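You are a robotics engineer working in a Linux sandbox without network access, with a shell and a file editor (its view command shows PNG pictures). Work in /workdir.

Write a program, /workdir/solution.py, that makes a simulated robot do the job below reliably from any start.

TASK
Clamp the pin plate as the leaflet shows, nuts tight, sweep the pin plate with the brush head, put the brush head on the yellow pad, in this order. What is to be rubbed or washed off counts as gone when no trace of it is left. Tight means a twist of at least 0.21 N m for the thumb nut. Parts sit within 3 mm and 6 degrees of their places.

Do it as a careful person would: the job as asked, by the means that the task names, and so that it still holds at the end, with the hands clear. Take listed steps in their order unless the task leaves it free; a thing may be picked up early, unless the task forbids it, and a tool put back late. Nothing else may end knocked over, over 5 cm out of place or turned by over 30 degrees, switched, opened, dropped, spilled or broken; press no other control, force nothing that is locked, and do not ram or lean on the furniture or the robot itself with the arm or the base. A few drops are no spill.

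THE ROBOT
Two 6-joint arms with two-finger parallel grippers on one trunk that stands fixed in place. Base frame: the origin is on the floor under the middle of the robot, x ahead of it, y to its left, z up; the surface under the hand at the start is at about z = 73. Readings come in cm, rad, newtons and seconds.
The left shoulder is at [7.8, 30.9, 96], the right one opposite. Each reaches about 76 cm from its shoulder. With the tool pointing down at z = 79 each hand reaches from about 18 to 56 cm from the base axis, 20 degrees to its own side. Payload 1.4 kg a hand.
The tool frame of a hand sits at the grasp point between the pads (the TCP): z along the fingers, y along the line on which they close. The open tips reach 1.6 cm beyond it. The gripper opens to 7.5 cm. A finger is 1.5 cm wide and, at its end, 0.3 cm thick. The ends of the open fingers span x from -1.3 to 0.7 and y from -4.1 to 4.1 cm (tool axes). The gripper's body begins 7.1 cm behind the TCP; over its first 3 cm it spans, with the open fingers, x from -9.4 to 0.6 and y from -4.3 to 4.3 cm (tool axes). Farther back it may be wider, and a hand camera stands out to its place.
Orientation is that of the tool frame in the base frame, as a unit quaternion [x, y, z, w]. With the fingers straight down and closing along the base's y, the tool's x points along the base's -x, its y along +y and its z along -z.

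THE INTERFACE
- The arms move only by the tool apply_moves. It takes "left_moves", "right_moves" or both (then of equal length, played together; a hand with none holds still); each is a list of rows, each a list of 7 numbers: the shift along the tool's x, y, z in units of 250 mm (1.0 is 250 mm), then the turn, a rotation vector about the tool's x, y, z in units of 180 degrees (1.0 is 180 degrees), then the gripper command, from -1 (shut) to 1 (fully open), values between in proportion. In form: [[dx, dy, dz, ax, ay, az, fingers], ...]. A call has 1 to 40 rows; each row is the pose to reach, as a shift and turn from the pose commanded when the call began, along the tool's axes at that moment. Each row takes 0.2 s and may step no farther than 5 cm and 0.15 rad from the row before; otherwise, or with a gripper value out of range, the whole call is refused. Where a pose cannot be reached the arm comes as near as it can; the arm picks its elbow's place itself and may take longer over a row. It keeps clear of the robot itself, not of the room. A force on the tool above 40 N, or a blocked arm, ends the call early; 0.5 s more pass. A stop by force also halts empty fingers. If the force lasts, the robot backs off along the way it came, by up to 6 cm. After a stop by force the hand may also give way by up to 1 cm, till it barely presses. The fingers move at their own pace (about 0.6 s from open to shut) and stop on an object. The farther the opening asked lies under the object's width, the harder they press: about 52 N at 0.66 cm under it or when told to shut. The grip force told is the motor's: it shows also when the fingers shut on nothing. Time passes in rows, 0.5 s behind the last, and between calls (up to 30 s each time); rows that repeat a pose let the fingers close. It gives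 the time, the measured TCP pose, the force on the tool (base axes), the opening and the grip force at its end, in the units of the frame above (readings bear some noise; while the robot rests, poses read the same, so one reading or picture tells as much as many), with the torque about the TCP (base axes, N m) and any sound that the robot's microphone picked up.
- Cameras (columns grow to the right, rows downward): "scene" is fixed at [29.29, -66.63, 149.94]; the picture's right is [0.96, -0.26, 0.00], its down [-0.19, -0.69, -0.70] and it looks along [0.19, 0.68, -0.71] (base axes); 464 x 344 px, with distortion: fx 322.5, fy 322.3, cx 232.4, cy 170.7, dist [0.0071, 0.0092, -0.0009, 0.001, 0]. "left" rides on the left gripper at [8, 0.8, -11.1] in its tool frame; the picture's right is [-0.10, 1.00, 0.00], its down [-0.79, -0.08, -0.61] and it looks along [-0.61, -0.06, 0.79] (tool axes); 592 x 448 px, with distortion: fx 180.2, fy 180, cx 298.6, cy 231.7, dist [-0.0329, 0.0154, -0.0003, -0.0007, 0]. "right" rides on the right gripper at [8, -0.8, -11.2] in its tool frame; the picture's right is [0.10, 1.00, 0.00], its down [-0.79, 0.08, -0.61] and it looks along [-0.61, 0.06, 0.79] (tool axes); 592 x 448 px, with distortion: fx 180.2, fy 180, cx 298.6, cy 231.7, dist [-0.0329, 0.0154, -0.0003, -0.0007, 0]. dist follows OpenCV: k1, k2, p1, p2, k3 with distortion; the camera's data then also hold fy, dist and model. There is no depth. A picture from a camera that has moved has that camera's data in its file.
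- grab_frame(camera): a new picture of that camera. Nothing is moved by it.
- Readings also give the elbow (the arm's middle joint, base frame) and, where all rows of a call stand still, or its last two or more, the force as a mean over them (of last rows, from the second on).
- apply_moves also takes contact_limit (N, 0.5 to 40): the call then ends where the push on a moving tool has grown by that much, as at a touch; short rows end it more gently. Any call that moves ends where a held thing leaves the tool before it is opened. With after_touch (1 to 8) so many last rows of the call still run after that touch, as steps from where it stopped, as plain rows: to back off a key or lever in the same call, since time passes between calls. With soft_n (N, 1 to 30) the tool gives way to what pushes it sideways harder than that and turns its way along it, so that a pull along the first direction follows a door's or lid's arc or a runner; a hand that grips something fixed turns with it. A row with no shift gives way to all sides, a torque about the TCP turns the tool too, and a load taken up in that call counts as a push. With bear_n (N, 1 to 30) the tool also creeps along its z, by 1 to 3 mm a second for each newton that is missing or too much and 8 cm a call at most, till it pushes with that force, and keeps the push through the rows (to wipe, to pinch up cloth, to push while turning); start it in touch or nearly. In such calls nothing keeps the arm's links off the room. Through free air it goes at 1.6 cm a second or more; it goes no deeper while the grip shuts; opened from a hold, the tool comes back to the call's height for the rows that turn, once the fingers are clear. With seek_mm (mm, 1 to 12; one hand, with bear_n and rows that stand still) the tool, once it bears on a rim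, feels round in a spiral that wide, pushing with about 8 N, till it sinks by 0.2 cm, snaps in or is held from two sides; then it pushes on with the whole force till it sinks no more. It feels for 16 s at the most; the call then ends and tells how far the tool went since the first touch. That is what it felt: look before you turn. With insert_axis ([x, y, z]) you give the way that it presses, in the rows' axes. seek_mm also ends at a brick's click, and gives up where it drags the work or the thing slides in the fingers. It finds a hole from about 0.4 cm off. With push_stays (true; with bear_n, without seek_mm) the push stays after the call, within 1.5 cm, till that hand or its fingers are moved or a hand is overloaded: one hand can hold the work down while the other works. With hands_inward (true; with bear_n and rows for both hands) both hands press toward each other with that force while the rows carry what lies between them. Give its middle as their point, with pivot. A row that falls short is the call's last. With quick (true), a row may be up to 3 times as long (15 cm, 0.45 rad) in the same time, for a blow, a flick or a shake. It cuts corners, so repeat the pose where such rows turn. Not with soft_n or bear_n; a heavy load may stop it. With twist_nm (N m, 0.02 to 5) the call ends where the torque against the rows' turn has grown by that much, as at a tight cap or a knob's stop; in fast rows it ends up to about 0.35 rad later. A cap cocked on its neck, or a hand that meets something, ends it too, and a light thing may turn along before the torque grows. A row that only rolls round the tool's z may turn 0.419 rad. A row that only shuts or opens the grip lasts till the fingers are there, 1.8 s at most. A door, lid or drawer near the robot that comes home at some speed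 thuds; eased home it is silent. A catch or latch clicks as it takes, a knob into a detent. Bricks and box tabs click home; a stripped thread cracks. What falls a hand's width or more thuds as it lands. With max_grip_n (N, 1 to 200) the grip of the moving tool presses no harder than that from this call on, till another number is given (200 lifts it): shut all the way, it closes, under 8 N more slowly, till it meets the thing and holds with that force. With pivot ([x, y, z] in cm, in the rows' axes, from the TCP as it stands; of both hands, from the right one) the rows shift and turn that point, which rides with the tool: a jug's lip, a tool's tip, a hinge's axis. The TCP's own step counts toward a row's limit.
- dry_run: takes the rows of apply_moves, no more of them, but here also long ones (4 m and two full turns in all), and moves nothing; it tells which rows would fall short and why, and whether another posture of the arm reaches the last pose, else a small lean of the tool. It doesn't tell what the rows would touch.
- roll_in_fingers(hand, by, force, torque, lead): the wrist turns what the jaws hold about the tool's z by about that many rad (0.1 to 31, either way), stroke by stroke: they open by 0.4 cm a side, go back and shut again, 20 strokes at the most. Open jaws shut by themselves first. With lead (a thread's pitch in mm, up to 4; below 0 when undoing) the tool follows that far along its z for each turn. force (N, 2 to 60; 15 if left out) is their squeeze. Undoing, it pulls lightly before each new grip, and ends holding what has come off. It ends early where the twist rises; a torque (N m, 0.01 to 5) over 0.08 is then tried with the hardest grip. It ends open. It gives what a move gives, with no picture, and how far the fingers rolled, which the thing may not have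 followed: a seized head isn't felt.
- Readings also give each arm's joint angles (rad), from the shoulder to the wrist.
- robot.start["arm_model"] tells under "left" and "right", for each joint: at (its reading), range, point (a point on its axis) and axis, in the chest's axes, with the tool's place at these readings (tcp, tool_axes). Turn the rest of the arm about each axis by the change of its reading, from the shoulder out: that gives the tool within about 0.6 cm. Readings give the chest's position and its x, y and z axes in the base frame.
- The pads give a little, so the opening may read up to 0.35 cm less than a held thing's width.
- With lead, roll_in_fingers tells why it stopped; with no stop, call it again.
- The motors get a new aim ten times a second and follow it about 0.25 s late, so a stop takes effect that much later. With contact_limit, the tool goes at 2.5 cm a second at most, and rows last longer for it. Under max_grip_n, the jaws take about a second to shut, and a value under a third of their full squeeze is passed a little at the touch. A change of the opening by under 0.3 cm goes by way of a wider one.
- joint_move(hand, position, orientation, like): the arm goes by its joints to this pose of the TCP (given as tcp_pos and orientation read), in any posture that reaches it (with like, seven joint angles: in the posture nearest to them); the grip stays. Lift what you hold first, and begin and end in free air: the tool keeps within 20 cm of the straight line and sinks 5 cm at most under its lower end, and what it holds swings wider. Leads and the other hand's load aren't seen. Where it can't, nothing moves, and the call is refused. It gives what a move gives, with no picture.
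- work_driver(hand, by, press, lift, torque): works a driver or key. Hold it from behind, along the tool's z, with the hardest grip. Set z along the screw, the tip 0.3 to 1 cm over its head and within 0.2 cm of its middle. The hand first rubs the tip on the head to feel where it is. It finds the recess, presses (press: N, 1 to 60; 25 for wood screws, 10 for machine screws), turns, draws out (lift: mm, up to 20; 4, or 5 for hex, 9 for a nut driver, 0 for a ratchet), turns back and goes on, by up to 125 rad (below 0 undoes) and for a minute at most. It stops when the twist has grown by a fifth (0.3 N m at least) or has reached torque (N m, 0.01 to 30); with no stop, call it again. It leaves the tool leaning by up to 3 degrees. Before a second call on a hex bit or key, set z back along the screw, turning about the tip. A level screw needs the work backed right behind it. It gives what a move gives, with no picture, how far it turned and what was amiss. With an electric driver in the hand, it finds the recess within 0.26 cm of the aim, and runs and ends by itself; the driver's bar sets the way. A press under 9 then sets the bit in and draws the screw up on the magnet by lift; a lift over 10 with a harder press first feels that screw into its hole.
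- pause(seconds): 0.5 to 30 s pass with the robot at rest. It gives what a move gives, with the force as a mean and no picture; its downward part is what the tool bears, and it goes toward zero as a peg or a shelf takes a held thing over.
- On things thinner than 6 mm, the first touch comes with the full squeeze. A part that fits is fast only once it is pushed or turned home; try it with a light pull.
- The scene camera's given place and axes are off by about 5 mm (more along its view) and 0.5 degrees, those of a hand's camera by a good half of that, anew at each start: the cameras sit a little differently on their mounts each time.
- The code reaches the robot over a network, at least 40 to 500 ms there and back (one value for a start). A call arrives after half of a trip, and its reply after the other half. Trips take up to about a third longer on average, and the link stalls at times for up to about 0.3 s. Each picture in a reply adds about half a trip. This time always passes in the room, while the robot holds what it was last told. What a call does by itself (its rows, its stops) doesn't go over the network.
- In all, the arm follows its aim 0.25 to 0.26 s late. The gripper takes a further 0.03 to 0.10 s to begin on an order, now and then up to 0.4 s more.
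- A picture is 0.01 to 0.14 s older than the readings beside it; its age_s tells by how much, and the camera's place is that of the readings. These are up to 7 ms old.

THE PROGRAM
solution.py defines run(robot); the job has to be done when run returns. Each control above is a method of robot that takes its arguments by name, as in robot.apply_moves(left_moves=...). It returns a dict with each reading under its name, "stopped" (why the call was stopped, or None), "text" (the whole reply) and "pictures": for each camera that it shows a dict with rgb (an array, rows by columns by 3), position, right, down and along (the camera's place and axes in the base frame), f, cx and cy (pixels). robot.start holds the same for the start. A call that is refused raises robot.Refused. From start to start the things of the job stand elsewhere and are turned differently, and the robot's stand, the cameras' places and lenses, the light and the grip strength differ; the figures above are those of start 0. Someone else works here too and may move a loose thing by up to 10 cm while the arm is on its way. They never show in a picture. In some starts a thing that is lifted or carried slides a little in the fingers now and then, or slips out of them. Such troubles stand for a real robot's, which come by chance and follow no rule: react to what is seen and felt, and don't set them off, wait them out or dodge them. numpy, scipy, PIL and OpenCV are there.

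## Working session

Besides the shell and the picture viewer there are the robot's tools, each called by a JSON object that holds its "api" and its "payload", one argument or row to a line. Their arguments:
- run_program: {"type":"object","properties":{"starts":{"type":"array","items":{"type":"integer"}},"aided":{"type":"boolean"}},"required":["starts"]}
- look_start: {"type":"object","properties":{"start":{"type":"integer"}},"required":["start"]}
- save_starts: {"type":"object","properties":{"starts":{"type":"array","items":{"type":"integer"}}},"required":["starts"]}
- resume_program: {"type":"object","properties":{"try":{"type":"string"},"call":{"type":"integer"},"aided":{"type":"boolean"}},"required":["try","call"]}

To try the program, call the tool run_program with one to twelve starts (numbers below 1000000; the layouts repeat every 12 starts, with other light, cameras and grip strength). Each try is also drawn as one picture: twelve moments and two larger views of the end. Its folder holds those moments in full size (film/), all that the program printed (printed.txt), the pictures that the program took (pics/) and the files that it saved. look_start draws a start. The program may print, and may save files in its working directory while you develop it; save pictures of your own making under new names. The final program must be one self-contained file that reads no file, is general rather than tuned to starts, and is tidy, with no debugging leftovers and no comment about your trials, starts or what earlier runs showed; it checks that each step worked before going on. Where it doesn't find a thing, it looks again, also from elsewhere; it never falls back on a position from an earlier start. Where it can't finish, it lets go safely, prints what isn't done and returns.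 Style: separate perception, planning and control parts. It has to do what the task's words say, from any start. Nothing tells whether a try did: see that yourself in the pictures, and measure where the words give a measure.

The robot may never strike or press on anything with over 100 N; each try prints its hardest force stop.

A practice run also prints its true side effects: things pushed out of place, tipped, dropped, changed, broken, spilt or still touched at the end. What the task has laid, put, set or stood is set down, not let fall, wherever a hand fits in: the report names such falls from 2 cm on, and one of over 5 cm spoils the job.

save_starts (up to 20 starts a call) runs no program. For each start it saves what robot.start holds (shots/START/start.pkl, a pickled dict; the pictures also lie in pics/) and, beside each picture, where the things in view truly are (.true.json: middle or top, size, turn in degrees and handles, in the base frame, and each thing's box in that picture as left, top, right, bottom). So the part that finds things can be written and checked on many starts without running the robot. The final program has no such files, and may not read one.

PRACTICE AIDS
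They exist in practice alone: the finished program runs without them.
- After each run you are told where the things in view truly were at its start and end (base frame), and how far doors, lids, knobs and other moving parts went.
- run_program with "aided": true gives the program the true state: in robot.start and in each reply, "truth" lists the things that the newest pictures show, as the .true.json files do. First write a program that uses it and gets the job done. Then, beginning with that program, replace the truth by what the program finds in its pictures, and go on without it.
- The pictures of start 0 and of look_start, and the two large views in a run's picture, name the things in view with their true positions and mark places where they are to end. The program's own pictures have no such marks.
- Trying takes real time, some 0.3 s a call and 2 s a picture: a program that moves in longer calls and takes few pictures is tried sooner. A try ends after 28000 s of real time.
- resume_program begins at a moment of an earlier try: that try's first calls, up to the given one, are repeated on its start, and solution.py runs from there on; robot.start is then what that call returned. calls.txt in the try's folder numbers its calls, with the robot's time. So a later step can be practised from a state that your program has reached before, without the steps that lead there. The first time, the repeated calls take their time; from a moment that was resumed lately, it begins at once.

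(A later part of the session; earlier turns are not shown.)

```bash
cd /workdir/dev; cat src/50_scene.py src/55_grips.py
```

```text
# --------------------------------------------------------------------------------------
# Perception: what is known to be on the bench.
# --------------------------------------------------------------------------------------

def levelled(kind, pose):
    """The pose turned into the nearest one in which the part lies level."""
    axis = pose[:3, 2]
    wanted = np.sign(axis[2]) * UP if abs(axis[2]) > 0.7 else unit(axis * (1, 1, 0))
    pose = nudged(pose, np.r_[0, 0, 0, vector_between(axis, wanted)])
    if not kind.round:
        pose = nudged(pose, np.r_[0, 0, 0, vector_between(pose[:3, 0], pose[:3, 0] * (1, 1, 0))])
    return pose


class Scene:
    """The furnishings, the parts whose places are known, and those that were forgotten as doubtful.

    leniency grows with each search of the whole bench that leaves a part missing.
    """

    def __init__(self):
        self.furnishings, self.parts, self.forgotten, self.leniency = [], [], [], 0.0

    def forget(self, parts):
        self.parts = [part for part in self.parts if part not in parts]
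        self.forgotten += parts

    def loose(self):
        return [part for part in self.parts if not part.fitted]

    def missing(self):
        """How many parts of each kind have no known place."""
        counts = {kind: kind.count - sum(part.kind is kind for part in self.parts) for kind in KINDS}
        return {kind: count for kind, count in counts.items() if count}

    def complete(self, kind):
        return sum(part.fitted and part.kind is kind for part in self.parts) == kind.count

    def solids(self, *without):
        return STUD_SOLIDS + [piece for part in self.parts if part not in without for piece in part.solid]

    def relief(self, *without):
        return FLOOR.covered_with(self.furnishings + self.solids(*without))

    def support(self):
        """What a loose part can lie on."""
        return FLOOR.covered_with([part.solid[0] for part in self.parts if part.fitted and part.kind is PLATE])

    def search(self, views, around=None):
        """Looks for the missing parts in views: everywhere, or within a hand's move around a place."""
        def handicap(kind, pose):
            doubts = sum(part.kind is kind and length((part.pose - pose)[:3, 3]) < 1 for part in self.forgotten)
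            return 0.2 * doubts if around is None or doubts < 3 else np.inf

        region = TABLE.covers(Relief.PLACES) & (Relief.PLACES[..., 0] < 32) & (np.abs(Relief.PLACES[..., 1]) < 60)
        region &= NOTHING.covered_with(self.furnishings).widened(0.6).heights < -1
        if around is not None:
            region &= length(Relief.PLACES - around[:2]) < 16
        search = Search(views, self.support(), FLOOR.covered_with(self.furnishings + STUD_SOLIDS), self.parts, self.leniency)
        for kind, count in self.missing().items():
            self.parts += search.find(kind, count, region, handicap)
        if around is None and self.missing():
            self.leniency = min(self.leniency + 0.08, 0.24)

    def close_search(self, part, views):
        """A search in which the hand and the other parts hide what they stand in front of."""
        search = Search(views, self.support(), self.relief(part), leniency=self.leniency)
        foot = place(part.pose, part.kind.rim)[:, 2].min()
        others = [piece for other in self.parts if other is not part for piece in other.solid if piece[:, 2].max() > foot + 0.3]
        for view, hidden in zip(views, search.hidden):
            distance = length((part.pose[:3, 3] - view.eye)[:2])
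            hidden |= view.mask([piece for piece in others if length((piece.mean(0) - view.eye)[:2]) < distance], 1)
        return search

    def refit(self, part, views):
        """Fits a loose part anew to close views. Tells whether it is still about where it was."""
        kind, search = part.kind, self.close_search(part, views)
        guesses = [(levelled(kind, part.pose), True)]
        if length(step_between(guesses[0][0], part.pose)[3:]) > 0.05:
            guesses.append((part.pose, False))
        if kind is PIN and abs(part.pose[2, 2]) < 0.7:
            guesses += [(pose @ turn("x", np.pi), level) for pose, level in guesses]
        merit, pose = search.best_of(kind, guesses)
        note("refit", kind.name, f"merit {merit:.2f}", step=step_between(part.pose, pose), pose=pose, kind=kind)  #D
        if not search.accepts(kind, merit, pose):
            return False
        part.pose = search.right_way_round(kind, pose) if kind is STRAP else pose
        return True

    def vanished(self, view, around):
        """The loose parts near a place that a view shows to be no longer where they were."""
        gone = []
        for part in self.loose():
            if length(part.pose[:3, 3] - around) < 15 and not part.confirmed:
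                search = self.close_search(part, [view])
                if view.shows(place(part.pose, part.kind.rim), search.hidden[0]).mean() > 0.7:
                    rating = search.rating(part.kind, part.pose)
                    if rating < 0.25: note("   low", part.kind.name, f"{rating:.2f}", pose=part.pose, kind=part.kind)  #D
                    if rating < -0.1:
                        gone.append(part)
        return gone

    def shown(self, part, views, faintly=False):
        """Whether views show a part where it is thought to be."""
        kind, pose, search = part.kind, part.pose, self.close_search(part, views)
        sights = search.sights(kind, pose)
        fitted = fit_outline(kind, pose, doubt(0.2, 0.01, 0.01, 0.1), sights, (3, 2, 1.5, 1))
        rating, agreement = search.rating(kind, fitted), outline_agreement(kind, fitted, sights)
        note("sits", kind.name, f"rating {rating:.2f} agreement {agreement:.2f}", step=step_between(pose, fitted), pose=pose, kind=kind)  #D
        clear = rating + agreement > 0.1 if faintly else rating > 0 and agreement > 0.3
        return bool(clear and length(fitted[:3, 3] - pose[:3, 3]) < 0.3)


def height_on_stud(goal, view):
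    """How far above its seat a view shows a round part on its stud."""
    heights = np.arange(-0.2, goal.depth, 0.05)
    return max(heights[outline_scores(view, goal.kind, goal.pose, heights[:, None] * UP).argmax()], 0.0)


def outline_scores(view, kind, pose, offsets):
    """How much speaks for a part's outline in a view, for each of some shifts of its pose."""
    points, normals = silhouette(view, kind.solid(pose), 1.0)
    points = points + offsets[:, None]
    pixels = view.project(points)
    evidence = functools.reduce(np.maximum, [view.colours.evidence(tint) for tint in kind.filling])
    inside, outside = (view.sample(view.image, pixels + side * normals) for side in (-1.0, 1.0))
    contrast = np.minimum(length((inside - outside) / (inside + outside + 20)) / 0.2, 1)
    ending = view.sample(evidence, pixels - 1.5 * normals) - view.sample(evidence, pixels + 1.5 * normals)
    return ((contrast - 0.5 + 0.3 * ending) * view.shows(points, view.covered)).sum(1)


def fit_in_hand(kind, hold, views):
    """Where a part lies in the fingers of the first view's hand, given where it was thought to.

    It may have slid between the pads, and a long part may have swung too. The hand's own camera
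    cannot tell a slide along its line of sight: that is left to a second view, if there is one.
    """
    tool = views[0].tool
    sight = unit((hold[:3, 3] - place(inverse(tool), views[0].eye)) * (1, 0, 1))
    axes = tool[:3, :3] @ np.array([np.cross((0, 1, 0), sight), (0, 1, 0), sight]).T
    spread = np.diag(np.square((0.1, 0.03, 0.04, 0.003, 0.003 if kind.round else 0.05, 0.003)))
    spread = np.kron(np.eye(2), axes) @ spread @ np.kron(np.eye(2), axes).T
    steps = np.arange(-8, 9) * 0.1

    def merits(pose, across):
        slides, step = corners(across, [0], steps) @ axes.T, step_between(tool @ hold, pose)
        unlikely = np.log1p(length(step[:3] + slides) ** 2 / 0.15 ** 2) + 3 * np.log1p(length(step[3:]) ** 2 / 0.04 ** 2)
        own, *others = [outline_scores(view, kind, pose, slides).reshape(len(across), -1) for view in views]
        return own.max(1).repeat(len(steps)) + np.ravel(sum(others)) - 2.0 * unlikely, slides

    guesses = []
    for swing in np.radians([0] if kind.round else np.arange(-36, 37, 6)):
        pose = tool @ shift(*PINCH) @ turn("y", swing) @ shift(*-PINCH) @ hold
        scores, slides = merits(pose, steps)
        guesses.append((scores.max(), shift(*slides[scores.argmax()]) @ pose))
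    sights = [(view, view.covered) for view in views]
    guesses = [tool @ hold] + [pose for _, pose in sorted(guesses, key=first, reverse=True)[:3]]
    fits = [fit_outline(kind, guess, spread, sights) for guess in guesses]
    pose = max(fits, key=lambda pose: merits(pose, [0])[0][len(steps) // 2])
    note("  in hand", len(views), [float(round(outline_agreement(kind, pose, [sight]), 2)) for sight in sights], step=step_between(hold, inverse(tool) @ pose), pose=pose, kind=kind)  #D
    return inverse(tool) @ pose


def plate_shades(view):
    """The log brightness of the clamped plate's top between its pins; not a number where it is hidden."""
    places = np.stack(np.meshgrid(np.arange(-2.5, 2.51, 0.1), np.arange(-5.2, 5.21, 0.1), [PLATE_TOP]), -1)[:, :, 0]
    light = np.log(view.sample(view.image, view.project(places)).mean(-1) + 12)
    shades = cv2.GaussianBlur(cv2.morphologyEx(light, cv2.MORPH_OPEN, np.ones((7, 7), np.uint8)), (0, 0), 3)
    return np.where(view.shows(places, view.covered), shades, np.nan)


def unevenness(shades):
    """How far the lightest place stands out."""
    return np.nanmax(shades) - np.nanmedian(shades)
# --------------------------------------------------------------------------------------
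# Planning: ways to hold a part, and what it costs to use them at a place.
# --------------------------------------------------------------------------------------

PINCH = np.array([0.0, 0.0, 0.95])
PAD_EDGES = ConvexHull([(-0.59, 1.57), (0.59, 1.57), (0.33, -0.6), (-2.3, -0.6)]).equations
JAW_PLAY = 1.1
LEAST_SLACK = 0.05


def surface_points(piece, spacing):
    """Points all over a piece that is given by eight corners."""
    cube = piece.reshape(2, 2, 2, 3)
    counts = [int(np.ceil(length(np.diff(cube, axis=axis)).max() / spacing)) + 1 for axis in range(3)]
    weights = [np.linspace((1, 0), (0, 1), count) for count in counts]
    outer = np.ones(counts, bool)
    outer[1:-1, 1:-1, 1:-1] = False
    return np.einsum("ia,jb,kc,abcd->ijkd", *weights, cube)[outer]


@functools.cache
def hand_points(opening):
    """Points on the fingertips, on the rest of the fingers, and on the hand's body."""
    fingers = finger_pieces(opening)
    return [np.vstack([surface_points(piece, spacing) for piece in pieces])
            for pieces, spacing in ((fingers[::2], 0.4), (fingers[1::2], 0.8), (HAND_BODY, 1.6))]


@dataclass
class Handle:
    """Two opposite faces of a part. The jaws shut along the y of any of the frames.

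    half gives a face's half sizes in x and z, and full the count of its points that makes a sure hold.
    The pads may be shifted along x by the offsets, and pitched about y by the pitches.
    """
    frames: np.ndarray
    width: float
    half: tuple
    offsets: tuple
    full: int
    price: float = 0.0
    pitches: tuple = tuple(range(-180, 180, 5))


def handles_of(kind):
    piece = kind.pieces[kind.handle]
    middle, half = shift(*piece.mean(0)), np.ptp(piece, axis=0) / 2
    sides = turn("z", [0, np.pi])
    if kind is BRUSH:
        shoulders = np.concatenate([shift(x, 0, -2.125) @ turn("x", np.pi / 2) @ sides for x in (-2.3, 2.3)])
        return [Handle(middle @ turn("z", np.arange(12) * np.pi / 6), kind.width, (0.0, half[2]), (0,), 36),
                Handle(shoulders, 4.75, (0.8, 1.42), (0,), 300)]
    if not kind.round:
        return [Handle(sides, kind.width, half[::2], (-0.6, 0, 0.6) if kind is PLATE else (-2.4, -1.2, 0, 1.2, 2.4), 300)]
    ends = Handle(turn("x", np.pi / 2) @ sides, 2 * kind.half[2], (0.0, 0.2), (-0.3, 0, 0.3), 8, 3.0, (-5, 0, 5))
    return [Handle(middle[None], kind.width, (0.0, half[2]), (-0.45, -0.33, -0.18, 0, 0.18, 0.33, 0.45), 26), ends]


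def pad_contact(tool, face):
    """How many points of a part's face lie well within the pads."""
    within = -(place(inverse(tool), face)[:, ::2] @ PAD_EDGES[:, :2].T + PAD_EDGES[:, 2]).max(1)
    return np.clip(within / 0.25, 0, 1).sum()


def keeps_off(kind, tool, width):
    """Whether the hand touches a part nowhere but with its pads."""
    points = place(tool, np.vstack(hand_points(width + 0.3))[::3])
    points = points[(np.abs(points) < kind.half).all(1)]
    return not (len(points) and kind.contains(points).any())


def grips_on(kind, handle):
    """Tool poses in a part's frame that hold it by a handle, with their costs and the width."""
    half_long, half_high = handle.half
    heights = np.linspace(-1, 1, 13 if kind is STRAP else 11 if kind.round else 7) * (half_high + 0.3)
    offset, height, pitch = corners(handle.offsets, heights, np.radians(handle.pitches)).T
    tools = shift(offset, 0, height) @ tool_turn(0, pitch) @ shift(*-PINCH)
    face = corners(np.linspace(-half_long, half_long, int(half_long / 0.08) + 1), [0], np.arange(0.025 - half_high, half_high, 0.05))
    contact = np.array([pad_contact(tool, face) for tool in tools])
    contact = np.minimum(contact / min(contact.max(), handle.full), 1)
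    firm = contact > (0.18 if kind is STRAP else 0.3)
    costs = handle.price + 4 * (1 - contact) + np.abs(offset) * (0.25 if kind is STRAP else 1.0) + 0.3 * np.abs(height) * (kind is BRUSH)
    tools = (handle.frames[:, None] @ tools[firm]).reshape(-1, 4, 4)
    usable = [kind.round or keeps_off(kind, tool, handle.width) for tool in tools]
    return tools[usable], np.tile(costs[firm], len(handle.frames))[usable], np.full(sum(usable), handle.width)


@functools.cache
def grips_for(kind):
    return [np.concatenate(column) for column in zip(*[grips_on(kind, handle) for handle in handles_of(kind)])]


def symmetries(kind):
    """The turns that leave a part as it was."""
    turns = turn("z", np.arange(24) * np.pi / 12 if kind.round else [0] if kind is STRAP else [0, np.pi])
    return np.concatenate([turns, turn("x", np.pi) @ turns]) if kind.reversible else turns


def reach_costs(model, tools, rise):
    """What it costs an arm to take up tool poses and to move straight up from them. A stretched arm is unsteady."""
    costs = np.zeros(len(tools))
    for height in (0.0, rise):
        joints = model.joints_at(shift(z=height) @ tools, rounds=0)
        slack, stretch = slack_of(joints), np.maximum(1 - (joints[:, 2] - JOINT_LOW[2]) / 0.3, 0)
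        strain = 1.2 * np.maximum(1 - slack / 0.3, 0) ** 2 + 2 * stretch ** 2 + 0.08 * joints[:, 5] ** 2
        costs += np.where(slack > LEAST_SLACK, strain, np.inf)
    return costs


def crowding_costs(tools, obstacles, width, opening):
    """What it costs to have the hand, shut to a width or open, at tool poses among obstacles."""
    tips, shanks, body = hand_points(opening)
    tips = np.vstack([tips, hand_points(width)[0]])
    tests = [(body, 1.0, 0.3, np.inf), (tips, 0.125, 0.02, np.inf), (shanks, 0.375, 0.15, np.inf), (tips, 0.125, 0.1, 1.0),
             (tips, 0.25, 0.2, 1.5), (tips, 0.5, 0.2, 1.0), (tips, 0.875, 0.3, 0.5),
             (shanks, 0.875, 0.6, 1.0), (body, 1.5, 1.0, 1.0)]
    costs = np.zeros(len(tools))
    for points, margin, headroom, price in tests:
        live = np.flatnonzero(np.isfinite(costs))
        costs[live[obstacles.widened(margin).gap(tools[live], points) < headroom]] += price
    return costs


class Site:
    """A place where a part rests, with the cost of holding it there for each arm and grip.

    depth is how far the part slides straight down into the place, and sway how far it is moved to
    either side along y there. The hand comes straight down, and then goes along its fingers by
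    run_up. The costs leave out what stands around until check has been called for a grip.
    """

    def __init__(self, kind, pose, depth, obstacles, models, price=0.0, sway=0.0, run_up=0.0):
        self.kind, self.pose, self.depth, self.obstacles = kind, pose, depth, obstacles
        self.sway, self.run_up = sway, run_up
        self.poses = pose @ symmetries(kind)
        self.grips, grip_costs, self.widths = grips_for(kind)
        self.checked = np.zeros(len(self.grips), bool)

        downward = -self.grips[:, :3, 2] @ self.poses[:, 2, :3].T
        grip, posed = np.nonzero(downward > 0.45)
        clear = FLOOR.gap(self.poses[posed] @ self.grips[grip], np.vstack(hand_pieces(kind.width + JAW_PLAY))) > 0.02
        self.grip, self.posed = grip[clear], posed[clear]
        tools = self.poses[self.posed] @ self.grips[self.grip]
        self.options = price + grip_costs[self.grip] / 2 + 3 * (1 + tools[:, 2, 2]) + 0.6 * sway * tools[:, 0, 1] ** 2
        self.options = self.options + [np.max([reach_costs(model, way, depth + 1.5) for way in self.extremes(tools)], 0)
                                       for model in models]
        self.sum_up()

    def extremes(self, tools):
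        """The ends of the ways that the hand goes here."""
        return [shift(y=y) @ tools @ shift(z=-back) for y in {-self.sway, 0.0, self.sway} for back in {0.0, self.run_up}]

    def sum_up(self):
        live = np.isfinite(self.options).any(0)
        self.options, self.grip, self.posed = self.options[:, live], self.grip[live], self.posed[live]
        self.costs = np.full((len(self.options), len(self.grips)), np.inf, np.float32)
        for costs, options in zip(self.costs, self.options):
            np.minimum.at(costs, self.grip, options)

    def check(self, grips):
        fresh = np.isin(self.grip, grips) & ~self.checked[self.grip]
        self.checked[grips] = True
        if fresh.any():
            itself = NOTHING.covered_with(self.kind.solid(self.pose)).widened(0.25)
            for width in np.unique(self.widths):
                rows = np.flatnonzero(fresh & (self.widths[self.grip] == width))
                tools = self.poses[self.posed[rows]] @ self.grips[self.grip[rows]]
                free = itself.gap(tools @ shift(z=-self.run_up), np.vstack(hand_points(width + JAW_PLAY))) > 0.1
                for back in np.arange(self.run_up, 0, -0.7):
                    backed = self.grips[self.grip[rows]] @ shift(z=-back)
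                    free &= np.array([keeps_off(self.kind, grip, width + 0.4) for grip in backed], bool)
                crowding = [crowding_costs(way, self.obstacles, width, width + JAW_PLAY) for way in self.extremes(tools)]
                self.options[:, rows] += np.where(free, np.max(crowding, 0), np.inf)
            self.sum_up()

    def only(self, arm, grip):
        """The same site for a part that is already held."""
        site = copy.copy(self)
        site.options = np.where((np.arange(len(self.options)) == arm)[:, None] & (self.grip == grip), self.options, np.inf)
        site.sum_up()
        return site

    def charge(self, costs):
        """Adds a cost for each arm and grip."""
        self.options += costs[:, self.grip]
        self.sum_up()

    def best_pose(self, arm, grip):
        """Which of the part's equal poses suits a grip best."""
        return self.poses[self.posed[np.where(self.grip == grip, self.options[arm], np.inf).argmin()]]
```

```bash
cd /workdir/dev; cat src/60_plan.py src/62_watch.py
```

```text
# --------------------------------------------------------------------------------------
# Planning: from where a part lies to where it belongs, and ways through the air.
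# --------------------------------------------------------------------------------------

REGRASP_COST = 9.0
HEADROOM = 2.0
SWEEP_REACH = 5.0
ROLL_STEP = 0.13
NUT_LEVEL, THREAD_LENGTH, THREAD_PITCH = 4.65, 0.78, 0.125


@dataclass(eq=False)
class Goal:
    """Where a part belongs. It slides down by depth into the place, and is let go at drop above it.

    then lists the goals that it goes on to. part is the one seen to be there, and felt tells that
    one was felt to go in.
    """
    kind: Kind
    pose: np.ndarray
    depth: float = 0.0
    drop: float = 0.0
    sway: float = 0.0
    then: list = field(default_factory=list)
    part: Part = None
    felt: bool = False

    def takes(self, pose):
        """Whether a part at a pose is in this place."""
        steps = [step_between(self.pose, pose @ symmetry) for symmetry in symmetries(self.kind)]
        return any(length(step[:3]) < 0.25 and length(step[3:5]) < 0.06 and (self.kind.round or abs(step[5]) < 0.06) for step in steps)


def on_stud(kind, stud, level, drop=0.0):
    pose = shift(*stud, BASE_TOP + level + kind.half[2]) @ turn("z", np.sign(stud[1]) * np.pi / 2)
    if kind is STRAP:
        pose = pose @ shift(-STRAP_STUD_HOLE[0])
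    return Goal(kind, pose, STUD_TOP - BASE_TOP - level, drop)


def leaflet_steps():
    """The goals of each step of the leaflet."""
    def pegs(kind, holes):
        return [Goal(kind, seated(kind, hole), STEM) for hole in holes]

    return [pegs(BUTTON, BUTTON_HOLES), pegs(PIN, PIN_HOLES), pegs(STOP, STOP_HOLES), pegs(POST, HEEL_HOLES),
            [on_stud(SLEEVE, stud, 0.0) for stud in STUDS],
            [Goal(PLATE, shift(z=PLATE_TOP - PLATE.half[2]) @ turn("z", np.pi / 2), 1.5)],
            [on_stud(STRAP, stud, 2.95) for stud in STUDS],
            [on_stud(WASHER, stud, 4.15, drop=0.5) for stud in STUDS],
            [on_stud(NUT, stud, NUT_LEVEL + THREAD_LENGTH) for stud in STUDS]]


def pad_goals():
    return [Goal(BRUSH, shift(*PAD.centre, PAD.top + BRUSH.half[2]) @ turn("z", heading)) for heading in np.radians((90, 75, 105, 0))]


def sweeping_goal():
    return Goal(BRUSH, shift(z=PLATE_TOP + BRUSH.half[2]), sway=SWEEP_REACH, then=pad_goals())


@dataclass
class Move:
    """One pick and place. goal is None where the part is only put down to be taken anew."""
    cost: float
    part: Part
    arm: int
    choice: int
    grip: np.ndarray
    width: float
    run_up: float
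    start: np.ndarray
    end: np.ndarray
    target: Site
    goal: Goal = None


@dataclass
class Shove:
    """Tool poses along which the shut fingers turn a part where it lies, and where it will end."""
    cost: float
    part: Part
    arm: int
    tools: np.ndarray
    end: np.ndarray


def cheapest_chain(source, stops, targets):
    """The cheapest sites from a source to a target, by way of two stops at most, with their cost."""
    def links(these, those):
        costs = np.array([site.costs.ravel() for site in those])
        usable = [np.isfinite(site.costs.ravel()) for site in these]
        return np.array([(site.costs.ravel()[use] + costs[:, use]).min(1, initial=np.inf) for site, use in zip(these, usable)])

    direct = links([source], targets)[0]
    best = (direct.min(), [source, targets[direct.argmin()]])
    if stops:
        there, onward = links([source], stops)[0] + REGRASP_COST, links(stops, targets)
        ends, onward = onward.argmin(1), onward.min(1)
        k = (there + onward).argmin()
        best = min(best, (there[k] + onward[k], [source, stops[k], targets[ends[k]]]), key=first)
        if best[0] > there.min() + REGRASP_COST + onward.min():
            near, far = np.flatnonzero(np.isfinite(there)), np.flatnonzero(np.isfinite(onward))
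            totals = there[near, None] + links([stops[j] for j in far], [stops[i] for i in near]).T + onward[far]
            i, j = np.unravel_index(totals.argmin(), totals.shape)
            chain = [source, stops[near[i]], stops[far[j]], targets[ends[far[j]]]]
            best = min(best, (totals[i, j] + REGRASP_COST, chain), key=first)
    return best


def first_move(part, source, stops, targets):
    """The first move of the cheapest chain whose grips are all clear of what stands around."""
    while targets:
        cost, chain = cheapest_chain(source, stops, targets)
        if not np.isfinite(cost):
            break
        settled = True
        for start, end in zip(chain, chain[1:]):
            order = np.argsort((start.costs + end.costs).min(0))
            if not (start.checked & end.checked)[order[0]]:
                settled = False
                start.check(order[:120])
                end.check(order[:120])
        if settled:
            target = chain[1]
            arm, grip = np.unravel_index((source.costs + target.costs).argmin(), source.costs.shape)
            return Move(cost, part, arm, grip, source.grips[grip], source.widths[grip], source.run_up,
                        source.best_pose(arm, grip), target.best_pose(arm, grip), target)
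    return None


def lying_at(pose, kind):
    """The pose brought down onto the floor."""
    return shift(z=-FLOOR.gap(pose, kind.rim)) @ pose


def free_poses(kind, turned_part, obstacles, level, room):
    """Poses of a turned part on a level surface with room around it, spread out from the table's front edge on."""
    rim = place(turned_part, kind.rim)
    footprint = rim * (1, 1, 0) + room * unit(rim * (1, 1, 0))
    spots = corners(np.arange(-15.0, 11, 1.5), np.arange(-39.0, 40, 1.5), [level - rim[:, 2].min()])
    for share in np.arange(1, 0, -0.8 / length(footprint).max()):
        under = spots[:, None] + share * footprint
        spots = spots[(obstacles.at(under).min(1) > level - 0.05) & (obstacles.widened(0.5).at(under).max(1) < level + 0.05)]
    poses = []
    while len(spots) and len(poses) < 10:
        poses.append(shift(*spots[0]) @ turned_part)
        spots = spots[length(spots - spots[0]) > 8.5]
    return poses


def stopping_sites(kind, obstacles, models):
    """Places where a part can be put down in order to take it in another way."""
    holes = POST_RACK_HOLES if kind is POST else RACK_HOLES if kind in SOCKETS else []
    sites = [Site(kind, seated(kind, hole), STEM, obstacles, models, price=1.0)
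             for hole in holes if obstacles.widened(1.5).at(hole) < RACK_TOP + 0.05]
    rests = [] if kind in SOCKETS else [np.eye(4)]
    rests += [] if kind in (PLATE, STRAP, WASHER) else [resting_turns(kind)[1]]
    for rest in rests:
        upright = rest[2, 2] > 0.5
        for heading in turn("z", np.arange(1 if upright and kind.round else 12) * np.pi / 6):
            poses = free_poses(kind, heading @ rest, obstacles, MAT_TOP, 0.7 if upright else 1.0)
            if kind in (BUTTON, PIN):
                poses += free_poses(kind, heading @ rest, obstacles, BASE_TOP, 1.0)[:3]
            sites += [Site(kind, pose, 0.0, obstacles, models, price=0.0 if upright else 1.0) for pose in poses]
    return sites


def resting_depth(kind, pose):
    """How far a part has to be drawn up to come free of a hole or a stud."""
    if length(pose[:2, 3] - STUDS).min() < 1:
        return max(STUD_TOP - pose[2, 3] + kind.half[2], 0.0)
    return float(np.clip(-FLOOR.gap(pose, kind.rim), 0, STEM))


class Planner:
    """Finds the next thing to do toward getting a part to a goal."""

    def __init__(self, scene, models):
        self.scene, self.models = scene, models

    def next_action(self, parts, goals):
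        def cheapest(plan):
            return min(filter(None, map(plan, parts)), key=lambda action: action.cost, default=None)

        move = cheapest(lambda part: self.move(part, goals, regrasp=False))
        if move and move.cost < REGRASP_COST + 3:
            return move
        return cheapest(lambda part: self.move(part, goals)) or cheapest(self.clearing) or cheapest(self.shove)

    def source(self, part, obstacles):
        """The site at which a part lies. One that leans and can be taken in no other way is taken from aslant."""
        kind, depth = part.kind, resting_depth(part.kind, part.pose)
        site = Site(kind, part.pose, depth, obstacles, self.models)
        if length(step_between(levelled(kind, part.pose), part.pose)[3:]) > 0.2 and not first_move(part, site, [], [site]):
            return Site(kind, part.pose, depth, obstacles, self.models, price=1.0, run_up=2 * kind.half[1] + 0.5)
        return site

    def target(self, goal, obstacles):
        """The site of a goal. Grips with which the part cannot go on from there cost more."""
        site = Site(goal.kind, shift(z=goal.drop) @ goal.pose, goal.depth - goal.drop, obstacles, self.models, sway=goal.sway)
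        if goal.then:
            site.charge(np.min([self.target(later, obstacles).costs for later in goal.then], 0, initial=REGRASP_COST))
        return site

    def move(self, part, goals, regrasp=True, source=None):
        obstacles = self.scene.relief(part)
        targets = {self.target(goal, obstacles): goal for goal in goals}
        stops = stopping_sites(part.kind, obstacles, self.models) if regrasp else []
        move = first_move(part, source or self.source(part, obstacles), stops, list(targets))
        if move:
            move.goal = targets.get(move.target)
        return move

    def onward(self, move, goals):
        """The next move for a part that is still held at the end of a move."""
        return self.move(move.part, goals, source=move.target.only(move.arm, move.choice))

    def unloading(self, model, part, hold):
        """Poses on free places of the mat at which a held part can be let go, the best first."""
        kind, obstacles = part.kind, self.scene.relief(part)
        turns = turn("z", np.arange(12) * np.pi / 6) @ shift(*-part.pose[:3, 3]) @ part.pose
        poses = np.reshape([pose for turned_part in turns
                            for pose in free_poses(kind, turned_part, obstacles, MAT_TOP, 2.5 if kind.round else 0.7)], (-1, 4, 4))
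        tools = poses @ inverse(hold)
        costs = (reach_costs(model, tools, 3.0) + crowding_costs(shift(z=0.7) @ tools, obstacles, kind.width, kind.width + JAW_PLAY)
                 + 0.03 * length(poses[:, :3, 3] - part.pose[:3, 3]))
        return poses[np.argsort(costs)[:np.isfinite(costs).sum()]]

    def holding_cost(self, part, obstacles):
        source = self.source(part, obstacles)
        move = first_move(part, source, [], [source])
        return move.cost / 2 if move else np.inf

    def clearing(self, part):
        """A move that takes away a loose part which keeps the hand from this one."""
        if np.isfinite(self.holding_cost(part, self.scene.relief(part))):
            return None
        for other in sorted(self.scene.loose(), key=lambda other: length(other.pose[:3, 3] - part.pose[:3, 3]))[1:6]:
            if np.isfinite(self.holding_cost(part, self.scene.relief(part, other))):
                obstacles = self.scene.relief(other)
                sites = [site for site in stopping_sites(other.kind, obstacles, self.models)
                         if length(site.pose[:3, 3] - part.pose[:3, 3]) > 20]
                move = first_move(other, self.source(other, obstacles), [], sites)
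                if move:
                    return move
        return None

    def shove(self, part):
        """A push near one end of a part that turns it to where the hand can take it."""
        kind, obstacles = part.kind, self.scene.relief(part)
        axis = 2 if kind.round else 0
        along = unit(part.pose[:3, axis] * (1, 1, 0))
        if abs(part.pose[2, axis]) > 0.7 or np.isfinite(self.holding_cost(part, obstacles)):
            return None
        shoves = []
        for end, side, angle in itertools.product((-1, 1), (-1, 1), np.radians((25, 40, 55, 70, 85, 100))):
            push = side * np.cross(UP, along)
            pivot = shift(*(part.pose[:3, 3] - 0.45 * end * kind.half[axis] * along))
            swings = pivot @ turn("z", end * side * np.linspace(0, angle, 12)) @ inverse(pivot)
            swept = place(swings @ part.pose, kind.rim)
            if (obstacles.at(swept) > np.maximum(swept[..., 2] + 0.3, obstacles.at(swept[0]).max() + 0.1)).any():
                continue
            final = swings[-1] @ part.pose
            if kind.reversible and not kind.round:
                final = lying_at(shift(*final[:3, 3]) @ turn("z", np.arctan2(final[1, 0], final[0, 0])), kind)
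            holding = self.holding_cost(Part(kind, final), obstacles)
            touch = part.pose[:3, 3] + end * (kind.half[axis] - 0.9) * along - (kind.half[1] + 0.4) * push
            tips = np.vstack([touch - np.outer([1.0, 0.5], push), place(swings, touch)])
            tips[:, 2] = obstacles.widened(0.75).at(tips) + 0.3
            for arm, model in enumerate(self.models if np.isfinite(holding) else []):
                cost, tools = fingertip_way(model, tips, obstacles, self.scene.relief())
                shoves += [Shove(cost + 2 * holding + angle, part, arm, tools, final)] * bool(np.isfinite(cost))
        return min(shoves, key=lambda shove: shove.cost, default=None)


def fingertip_way(model, tips, obstacles, at_start):
    """The cheapest tool poses that lead the tips of the shut fingers through points, with their cost."""
    outward = tips[0] - model.shoulder()
    swing, lean, roll = np.radians(corners((-40, -20, 0, 20, 40), (0, 15, 25, 35, 45), (-90, -60, -30, 0, 30, 60, 90))).T
    turns = tool_turn(np.arctan2(outward[1], outward[0]) + swing, lean) @ turn("z", roll)
    fingertips = place(turns, np.vstack(finger_pieces(0.0)[::2]))
    lowest = place(turns, (0, 0, FINGERTIP)) * (1, 1, 0) + fingertips[..., 2].min(1)[:, None] * UP
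    tools = shift(*(tips - lowest[:, None]).transpose(2, 0, 1)) @ turns[:, None]
    costs = reach_costs(model, tools.reshape(-1, 4, 4), 2.0).reshape(tools.shape[:2]).max(1) + 2 * lean + 0.3 * np.abs(roll)
    costs[at_start.gap(tools[:, 0], np.vstack(hand_points(0.0))) < 0.1] = np.inf
    for k in np.flatnonzero(np.isfinite(costs)):
        costs[k] += crowding_costs(tools[k, ::2], obstacles, 0.0, 0.0).max()
    return costs.min(), tools[costs.argmin()]


def turned_about(centre, angles):
    """The motions that turn clockwise about the vertical through a point."""
    return shift(*centre) @ turn("z", -np.asarray(angles)) @ shift(*-centre)


def turning_stroke(model, centre):
    """The longest row of tool poses within easy reach that turn a nut. The tool leans no more than it must."""
    strokes = []
    for lean in np.radians((0, 5, 10, 15)):
        start = shift(*centre + 0.25 * UP) @ tool_turn(0, lean) @ shift(*-PINCH)
        tools = turned_about(centre, np.arange(0, 4 * np.pi, ROLL_STEP)) @ start
        joints = model.joints_at(shift(z=1.0) @ tools)
        stops = np.flatnonzero(np.r_[True, (slack_of(joints) < LEAST_SLACK) | (joints[:, 2] < 0.7), True])
        longest = np.diff(stops).argmax()
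        strokes.append((np.diff(stops).max() - 50 * lean, tools[stops[longest]:stops[longest + 1] - 1]))
    return max(strokes, key=first)[1]


def route(model, start, end, points, obstacles):
    """Joint angles along a way that leaves and enters two tool poses upright and keeps above the obstacles."""
    def column(pose, height):
        return model.joints_near(shift(z=np.linspace(0, height, int(height / 0.5) + 2)) @ pose)

    ends = model.joints_near(np.array([start, end]))
    count = int(np.abs(ends[1] - ends[0]).max() / 0.02) + 3
    direct = model.frames(np.linspace(*ends, count))[6]
    inward = unit((model.shoulder() - direct[:, :3, 3]) * (1, 1, 0)) * np.sin(np.linspace(0, np.pi, count))[:, None]
    apart = np.maximum(np.abs(np.arange(count) - np.arange(count)[:, None]) - 5, 0)
    ways = []
    for pull in (0, 4, 8, 14, 20):
        lift = np.zeros(count)
        for _ in range(5):
            joints = model.joints_near(shift(*(pull * inward + lift[:, None] * UP).T) @ direct)
            lack = HEADROOM - obstacles.widened(1.5).gap(model.frames(joints)[6], points)
            if lack.max() < 0.3:
                break
            lift = np.clip((lift + np.maximum(lack, 0) - 0.3 * apart).max(1), 0, 20)
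        ways.append((lift.max() + 0.6 * pull + 10 * max(lack.max() - 0.3, 0), lack.max(), lift, joints))
        if ways[-1][0] < 0.6 * pull + 6:
            break
    _, lack, lift, joints = min(ways, key=first)
    if lack > HEADROOM - 0.5:
        return None
    return [column(direct[0], lift[0]), joints, column(direct[-1], lift[-1])[::-1]]


# --------------------------------------------------------------------------------------
# Planning: where the free hand can watch the working one from.
# --------------------------------------------------------------------------------------

# Balls that cover an arm: shares of the way along its links, and places in the tool frame with radii.
LINK_BALLS = np.array([np.interp(np.arange(0, 3.01, 0.25), range(4), corner) for corner in np.eye(4)]).T
HAND_BALLS = np.array([(-4.4, 0, -15, 4.8), (8, 0, -12, 4), (3, 0, -12.5, 2.8), (-0.5, 2.2, 0, 2.6), (-0.5, -2.2, 0, 2.6),
                       *[(x, y, -8, 4) for x in (-7, -2) for y in (-2.5, 2.5)], (-2.5, 2.5, -4, 3.8), (-2.5, -2.5, -4, 3.8)])
BALL_RADII = np.r_[np.full(len(LINK_BALLS), 5.5), HAND_BALLS[:, 3]]
ARM_ROOM = 4.5


def arm_balls(model, joints):
    frames = model.frames(joints)
    links = LINK_BALLS @ np.stack([frame[..., :3, 3] for frame in frames[1:5]], -2)
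    return np.concatenate([links, place(frames[6], HAND_BALLS[:, :3])], -2)


def arm_gaps(model, joints, balls):
    """How far an arm stays from the other one's balls, at each set of joint angles."""
    return (length(arm_balls(model, joints)[:, :, None] - balls) - BALL_RADII[:, None] - BALL_RADII).min((1, 2))


def watching_poses(model, lens, spot, blind, obstacles):
    """Tool poses from which a camera sees a spot from the side, with how well it sees along the blind direction."""
    distance, bearing, height, swing, lean = corners((17, 21, 25, 30), np.radians(np.arange(0, 360, 15)), (3, 6, 10, 14),
                                                     np.radians((-40, -20, 0, 20, 40)), np.radians((10, 25, 40, 55))).T
    eyes = spot + np.c_[distance * np.cos(bearing), distance * np.sin(bearing), height]
    turns = tool_turn(bearing + np.pi + swing, lean)
    tools = shift(*(eyes - place(turns, model.mount()[:3, 3])).T) @ turns
    tools = tools[slack_of(model.joints_at(tools, rounds=0)) > 0.15]
    tools = tools[obstacles.widened(1.5).gap(tools, np.vstack(hand_points(FULL_OPENING))[::5]) > HEADROOM]
    local = place(inverse(tools @ model.mount()), np.array([spot, spot + blind]))
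    pixels, moved = np.moveaxis(local[..., :2] / local[..., 2:] * lens.focal + lens.centre, 1, 0)
    inside = ((pixels > 45) & (pixels < lens.size - 45)).all(1)
    free = lens.sample(cv2.dilate(lens.covered, np.ones((41, 41), np.uint8)), pixels, cv2.INTER_NEAREST) == 0
    return tools[inside & free], length(moved - pixels)[inside & free]


def watching_way(model, start, lens, part, hand, blind, balls, obstacles):
    """A way for the free hand to where it best sees a held part past the hand's pieces, or None."""
    tools, sharpness = watching_poses(model, lens, part.pose[:3, 3], blind, obstacles)
    roomy = arm_gaps(model, model.joints_at(tools, rounds=0), balls) > ARM_ROOM + 0.5
    view, ranked = copy.copy(lens), []
    for tool in tools[roomy][np.argsort(-sharpness[roomy])[:600:3]]:
        view.pose = tool @ model.mount()
        points, normals = silhouette(view, part.solid, 1.0)
        seen = view.shows(points, lens.covered | view.mask(hand, 1))
        ranked.append((np.sum((view.gradients(points[seen], normals[seen]) @ blind) ** 2), tool))
    for _, tool in sorted(ranked, key=first, reverse=True)[:12]:
        legs = route(model, start, tool, np.vstack(hand_points(FULL_OPENING)), obstacles)
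        if legs and arm_gaps(model, np.vstack(legs), balls).min() > ARM_ROOM:
            return legs
    return None
```

```bash
cd /workdir/dev; cat src/70_arm.py; cat dbg.py
```

```text
# --------------------------------------------------------------------------------------
# Control: one arm, moved in bench coordinates.
# --------------------------------------------------------------------------------------

GRIP_FORCE = 50
FRICTION_LAG = np.array([0.15, 0.15, 0.2, 0.01, 0.01, 0.01])


class Setback(Exception):
    """A step did not go as planned."""


def grip_for(opening):
    return 2 * min(opening / FULL_OPENING, 1) - 1


def paced(side, joints, stride):
    """Readings along a dense row of joint angles, spaced so that the arm starts and stops gently."""
    poses = joint_frames(side, joints)[6]
    steps = inverse(poses[:-1]) @ poses[1:]
    rows = np.max([length(steps[:, :3, 3]) / stride, length(vector_of(steps)) / 0.13, np.abs(np.diff(joints, axis=0)).max(1) / 0.13], 0)
    reached = np.r_[0, np.cumsum(rows)]
    speeds = np.convolve(np.ones(int(reached[-1]) + 1), (1, 2, 2, 1) if reached[-1] > 0.3 else (1,))
    marks = np.cumsum(speeds) / speeds.sum() * reached[-1]
    return list(joint_frames(side, np.transpose([np.interp(marks, reached, angles) for angles in joints.T]))[6])


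def nearest_on(way, pose):
    """The pose on a way through poses that is most like the given one."""
    poses = [way[0]] + [step for pair in zip(way, way[1:]) for step in straight_path(*pair, 0.05, 0.01)]
    return min(poses, key=lambda step: length(step_between(step, pose) * (1, 1, 1, 5, 5, 5)))


class Arm:
    """Moves a hand to true places on the bench, and takes pictures with its camera.

    command is what the motors would read if the hand came to rest under the last order.
    held is the part in the fingers, and hold its pose in the tool frame. idle_twists are
    the twists that the wrist has shown while it turned a free nut.
    """

    def __init__(self, robot, side, bench):
        self.robot, self.side = robot, side
        self.model = ArmModel(side, bench)
        self.take(robot.start)
        self.command, self.grip = self.reading, 1.0
        self.held, self.hold = None, None
        self.parked, self.idle_twists = False, [0.05]

    def take(self, reply):
        side = self.side
        self.reply = reply
        self.reading = make_pose(reply[side + "_tcp_pos"], Rotation.from_quat(reply[side + "_orientation"]).as_matrix())
        self.opening = reply[side + "_opening"]

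    @property
    def tool(self):
        return self.model.tool(self.reading)

    @property
    def held_pose(self):
        return self.tool @ self.hold

    @property
    def twist(self):
        """The torque (N m) against a clockwise turn about the vertical."""
        return self.reply[self.side + "_moment"][2]

    @property
    def empty(self):
        """Whether the shut fingers have nothing between them."""
        return self.opening < 0.15

    def sight(self):
        """The direction in which the hand's camera sees the held part, within the plane of the pads."""
        return self.tool[:3, :3] @ unit((self.hold - self.model.mount())[:3, 3] * (1, 0, 1))

    def holding_at(self, pose):
        """The tool pose that puts the held part at a pose."""
        return pose @ inverse(self.hold)

    def carry(self, part, hold=None):
        self.held, self.hold = part, hold
        self.model.load = part.kind.mass if part else 0.0

    def points(self, opening=None):
        """Points on the hand and on what it holds, in the tool frame."""
        hand = hand_points(round(self.opening if opening is None else opening, 1))
        return np.vstack(hand + ([place(self.hold, self.held.kind.rim)] if self.held else []))

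    def send(self, readings, **options):
        """Plays rows given as readings to reach. Tells whether all of them ran."""
        for start in range(0, len(readings), 40):
            way = np.array([self.command, *readings[start:start + 40]])
            steps = inverse(self.command) @ way[1:]
            rows = np.c_[steps[:, :3, 3] / 25, vector_of(steps) / np.pi, np.full(len(steps), self.grip)]
            try:
                self.take(self.robot.apply_moves(**{self.side + "_moves": rows.tolist()}, **options))
            except self.robot.Refused as refusal:
                raise Setback(f"a move was refused: {refusal}") from refusal
            if self.reply["stopped"]:
                self.command = nearest_on(way, self.reading)
                self.drop_lag()
                return False
            self.command = way[-1]
            if "out of reach" in self.reply["text"]:
                shortfall = length(step_between(self.command, self.reading) * (1, 1, 1, 10, 10, 10))
                note("!short %.1f" % shortfall, [l[-90:] for l in self.reply["text"].split("\n") if "out of reach" in l])  #D
                self.drop_lag()
                if shortfall > 1.5:
                    return False
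        return True

    def drop_lag(self):
        """Takes into the next moves as much of the hand's lag as the joints' friction cannot explain."""
        lag = step_between(self.command, self.reading)
        self.command = nudged(self.command, lag - np.clip(lag, -FRICTION_LAG, FRICTION_LAG))

    def rows_through(self, readings, stride, swing=0.14):
        rows = [self.command]
        for reading in readings:
            rows += straight_path(rows[-1], reading, stride, swing)
        return rows[1:]

    def move(self, *tools, stride=1.0, **options):
        """Goes along straight lines through true tool poses."""
        return self.send(self.rows_through(self.model.reading_for(np.array(tools)), stride), **options)

    def travel(self, end, obstacles, opening=None):
        """Goes to a tool pose by a way that keeps clear of the obstacles."""
        points = self.points() if opening is None else np.vstack([self.points(), self.points(opening)])
        legs = route(self.model, self.tool, end, points, obstacles)
        if legs is None:
            raise Setback(f"the {self.side} hand has no free way")
        self.follow(legs, opening)

    def follow(self, legs, opening=None):
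        """Goes along the legs of a route. The fingers change their opening only after the first leg has lifted them."""
        def go(readings):
            if not self.send(self.rows_through(readings, 4.0)):
                self.move(shift(z=3) @ self.tool, contact_limit=15)
                raise Setback(f"the {self.side} hand was stopped on its way")

        self.parked = False
        up, across, down = (paced(self.side, joints, stride) for joints, stride in zip(legs, (2.5, 4.0, 2.5)))
        if opening is not None and grip_for(opening) != self.grip:
            go(up)
            up, self.grip = up[-1:], grip_for(opening)
        go(up + across + down + down[-1:])
        self.drop_lag()

    def settle(self, tool, point, tolerance, away=UP, **options):
        """Comes to a tool pose from one side till a point of the tool frame is on its mark. Tells whether it got there."""
        for _ in range(4):
            before, there = self.model.reading_for(np.array([shift(*away) @ tool, tool]))
            if not self.send(self.rows_through([before], 1.2) + straight_path(before, there, 0.35, 1.0), **options):
                return False
            miss = place(self.tool, point) - place(tool, point)
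            note("   settle", miss=miss * 10)  #D
            self.command = shift(*0.7 * (self.reading - self.command)[:3, 3]) @ self.command
            if length(miss * (1, 1, 0.6)) < tolerance:
                break
        return length(miss) < 0.5

    def wait(self):
        self.take(self.robot.pause(seconds=0.8))

    def shut(self, force=GRIP_FORCE):
        self.grip = -1.0
        self.send([self.command], max_grip_n=force)

    def open(self, opening):
        self.grip = grip_for(opening)
        self.send([self.command] * 2)

    def pieces(self):
        """The hand as convex pieces on the bench."""
        return [place(self.tool, piece) for piece in hand_pieces(self.opening)]

    def register(self, picture, parts=(), other_hand=()):
        """The view of a picture taken at the present reading."""
        view = View(picture)
        if self.model.calibrations < 5 and not self.held:
            self.model.calibrate(view, self.opening)
        view.pose = self.model.mount()
        view.covered = view.mask(finger_pieces(self.opening, FINGER_OUTLINE) + finger_pieces(self.opening)[1::2] + HAND_BODY[:2], 1)
        clutter = STUD_SOLIDS + [piece for part in parts for piece in part.solid] + list(other_hand)
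        view.placed = self.model.register(view, self.reading, clutter)
        view.tool = view.pose @ inverse(self.model.mount())
        view.covered |= view.mask(other_hand, 1)
        view.backdrop = [part for part in parts if part.fitted]
        keep(self, view, picture, other_hand)  #D
        return view

    def picture(self):
        """A picture from the hand's camera, once the soft arm has stopped swinging."""
        picture = self.robot.grab_frame(camera=self.side)["pictures"][self.side]
        for _ in range(5):
            time.sleep(0.3)
            before, picture = picture, self.robot.grab_frame(camera=self.side)["pictures"][self.side]
            CTX.setdefault("shifts", []).append((CTX["calls"], _, picture_shift(before, picture)))  #D
            if picture_shift(before, picture) < 0.6:
                break
        return picture

    def look(self, parts=(), other_hand=()):
        """A view from the hand's camera. One in which the bench is not recognised is taken again."""
        for _ in range(3):
            view = self.register(self.picture(), parts, other_hand)
            if view.placed:
                break
        return view


def first_bench_pose(start):
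    views = [View(start["pictures"]["scene"])]
    for side in SIDES:
        view = View(start["pictures"][side], CAMERA_MOUNT[side])
        view.covered = view.mask(hand_pieces(start[side + "_opening"])[:6], 6)
        view.pose = View(start["pictures"][side]).pose
        views.append(view)
    return locate_bench(views)




import pickle, time, traceback, base64, zlib, copy
np.set_printoptions(precision=2,suppress=True,linewidth=200)
LOG=[];CTX={'calls':0,'truth':None,'time':0,'t0':time.time(),'states':[]}
D=np.radians;NOTES=open('notes.txt','w')
KN={k.name:k for k in KINDS}
def TP(x,y,z,heading=0,lean=0): return shift(x,y,z)@tool_turn(D(heading),D(lean))
class Counting:
    def __init__(s,robot): s.r=robot;s.start=robot.start;s.Refused=robot.Refused;CTX['truth']=robot.start.get('truth')
    def __getattr__(s,n):
        f=getattr(s.r,n)
        def g(**kw):
            CTX['calls']+=1;r=f(**kw)
            if r.get('truth') and n=='grab_frame':
                names={t['name'] for t in r['truth']};CTX['truth']=r['truth']+([t for t in CTX['truth'] or [] if t['name'] not in names and CTX.get('last')==CTX['calls']-1]);CTX['last']=CTX['calls']
            CTX['time']=r.get('time',CTX['time'])
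            if r.get('stopped') and 'contact_limit' not in kw and 'twist_nm' not in kw: note('      stopped:',r['stopped'],r.get('left_opening'),r.get('right_opening'))
            for l in r['text'].split('\n'):
                if 'sound' in l or 'heard' in l: note('      sound:',l[:100])
            return r
        return g
def true_place(kind,near):
    c=[(place(inverse(CTX['BT']),t['centre']),t['tilt']) for t in CTX['truth'] or [] if t['name']==kind.name]
    return min(c,key=lambda e:length(e[0]-near),default=None)
def note(*a,step=None,miss=None,pose=None,kind=None,quiet=False):
    s=' '.join(map(str,a))
    if miss is not None: s+=f' {miss.round(1)}'
    if step is not None: s+=f' mm {(step[:3]*10).round(1)} deg {np.degrees(step[3:]).round(1)}'
    if pose is not None:
        if LOG: LOG[-1].setdefault('pieces',[]).append((s,kind.solid(pose)))
        t=true_place(kind,pose[:3,3]);s+=f' at {pose[:3,3].round(1)} tilt {np.degrees(np.arccos(pose[2,2].clip(-1,1))):.0f}'
        if t is not None and length(t[0]-pose[:3,3])<4:
            s+=f' | err mm {((pose[:3,3]-t[0])*10).round(1)} true tilt {t[1]}';quiet=quiet and length(t[0]-pose[:3,3])<.2
    if not quiet: NOTES.write(f"{CTX['calls']:4d} p{len(LOG)-1:<3d} {s}\n");NOTES.flush()
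def keep(arm,view,pic,other=()):
    pic=dict(pic);pic['rgb']=cv2.imencode('.png',np.asarray(pic['rgb']))[1]
    LOG.append(dict(pose=view.pose,tool=view.tool,side=arm.side,opening=arm.opening,pic=pic,share=view.share,surprise=view.surprise,reading=arm.reading,truth=CTX['truth'],hold=arm.hold,held=arm.held and arm.held.kind.name,calls=CTX['calls'],other=other,back=[(p.kind.name,p.pose) for p in view.backdrop]))
    if not view.placed: note('   low share',round(view.share,2),joints_for(arm.side,arm.reading))
def desc(T): return f'lean{np.degrees(np.arccos(-T[2,2])):3.0f} hd{np.degrees(np.arctan2(-T[0,1],T[1,1])):5.0f} pit{np.degrees(np.arcsin(-T[2,0])):4.0f} jaw{np.degrees(np.arcsin(T[2,1])):4.0f}'
def describe(m):
    h=f"== t={CTX['time']:.0f} real={time.time()-CTX['t0']:.0f}"
    if m is None:
        note(h,'NO PLAN');CTX['noplan']=CTX.get('noplan',0)+1
        if CTX['noplan']>2: raise KeyboardInterrupt
    elif isinstance(m,Shove): note(h,'SHOVE',SIDES[m.arm],m.part.kind.name,m.part.pose[:3,3],m.end[:3,3],desc(m.tools[0]))
    else: note(h,f'{m.part.kind.name} {SIDES[m.arm]} {m.cost:.1f}',m.part.pose[:3,3].round(1),desc(m.start@m.grip),'->',m.end[:3,3].round(1),desc(m.end@m.grip),'' if m.goal else 'STOP')
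def checkpoint(job):
    H=job.hands;CTX['job']=job
    st=dict(calls=CTX['calls'],pics=len(LOG),BT=CTX['BT'],furn=job.scene.furnishings,parts=[(p.kind.name,p.pose,p.fitted) for p in job.scene.parts],lenses=[(v.size,v.focal,v.centre,v.lens,v.covered) for v in H.lenses.values()],
      arms=[dict(model=copy.deepcopy(a.model.__dict__),command=a.command,grip=a.grip,parked=a.parked) for a in H.arms],swept=job.swept,kind='')
    CTX['states'].append(st)
    if time.time()-CTX['t0']>CTX.get('limit',5400): raise KeyboardInterrupt
def dump(): pickle.dump(dict(log=LOG,states=CTX['states'],shifts=CTX.get('shifts')),open('log.pkl','wb'))
PlainJob=Job;plain_run=run
def Job(robot):
    robot=Counting(robot)
    if 'STATE' not in globals():
        B=first_bench_pose(robot.start);CTX['BT']=shift(47.3,2.0+5*round((B[1,3]-2)/5),73)
        return PlainJob(robot)
    st=pickle.loads(zlib.decompress(base64.b64decode(STATE)));CTX['BT']=st['BT'];CTX['calls']=st['calls']
    r=robot.r.pause(seconds=.5);CTX['calls']+=1;robot.start=r
    H=Hands.__new__(Hands);H.arms=[Arm(robot,h,st['BT']) for h in SIDES];H.scene=Scene();H.first_views=[];H.surveys=1;H.searched=True
    H.scene.furnishings=st['furn'];H.scene.parts=[Part(KN[n],T,f) for n,T,f in st['parts']]
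    for p in H.scene.parts: p.merit=1
    for a,s in zip(H.arms,st['arms']):
        a.model.__dict__.update(s['model']);a.command=s['command'];a.grip=s['grip'];a.parked=s['parked']
    H.planner=Planner(H.scene,[a.model for a in H.arms]);H.lenses={}
    for a,l in zip(H.arms,st['lenses']):
        v=H.lenses[a]=View.__new__(View);v.size,v.focal,v.centre,v.lens,v.covered=l;v.image=np.zeros(v.covered.shape+(3,),'f4')
    plain=globals()['Hands'];globals()['Hands']=lambda robot:H;job=PlainJob(robot);globals()['Hands']=plain;job.swept=st.get('swept',False)
    for g in sum(job.leaflet,[]): g.part=next((p for p in job.scene.parts if p.fitted and p.kind is g.kind and length((p.pose-g.pose)[:2,3])<.5),None)
    if 'prepare' in globals(): prepare(job)
    return job
def run(robot):
    try: plain_run(robot);note('== END t=%.0f real=%.0f'%(CTX['time'],time.time()-CTX['t0']))
    except (Exception,KeyboardInterrupt): print(traceback.format_exc()[-300:]);note('!CRASH',traceback.format_exc())
    finally: dump()
```

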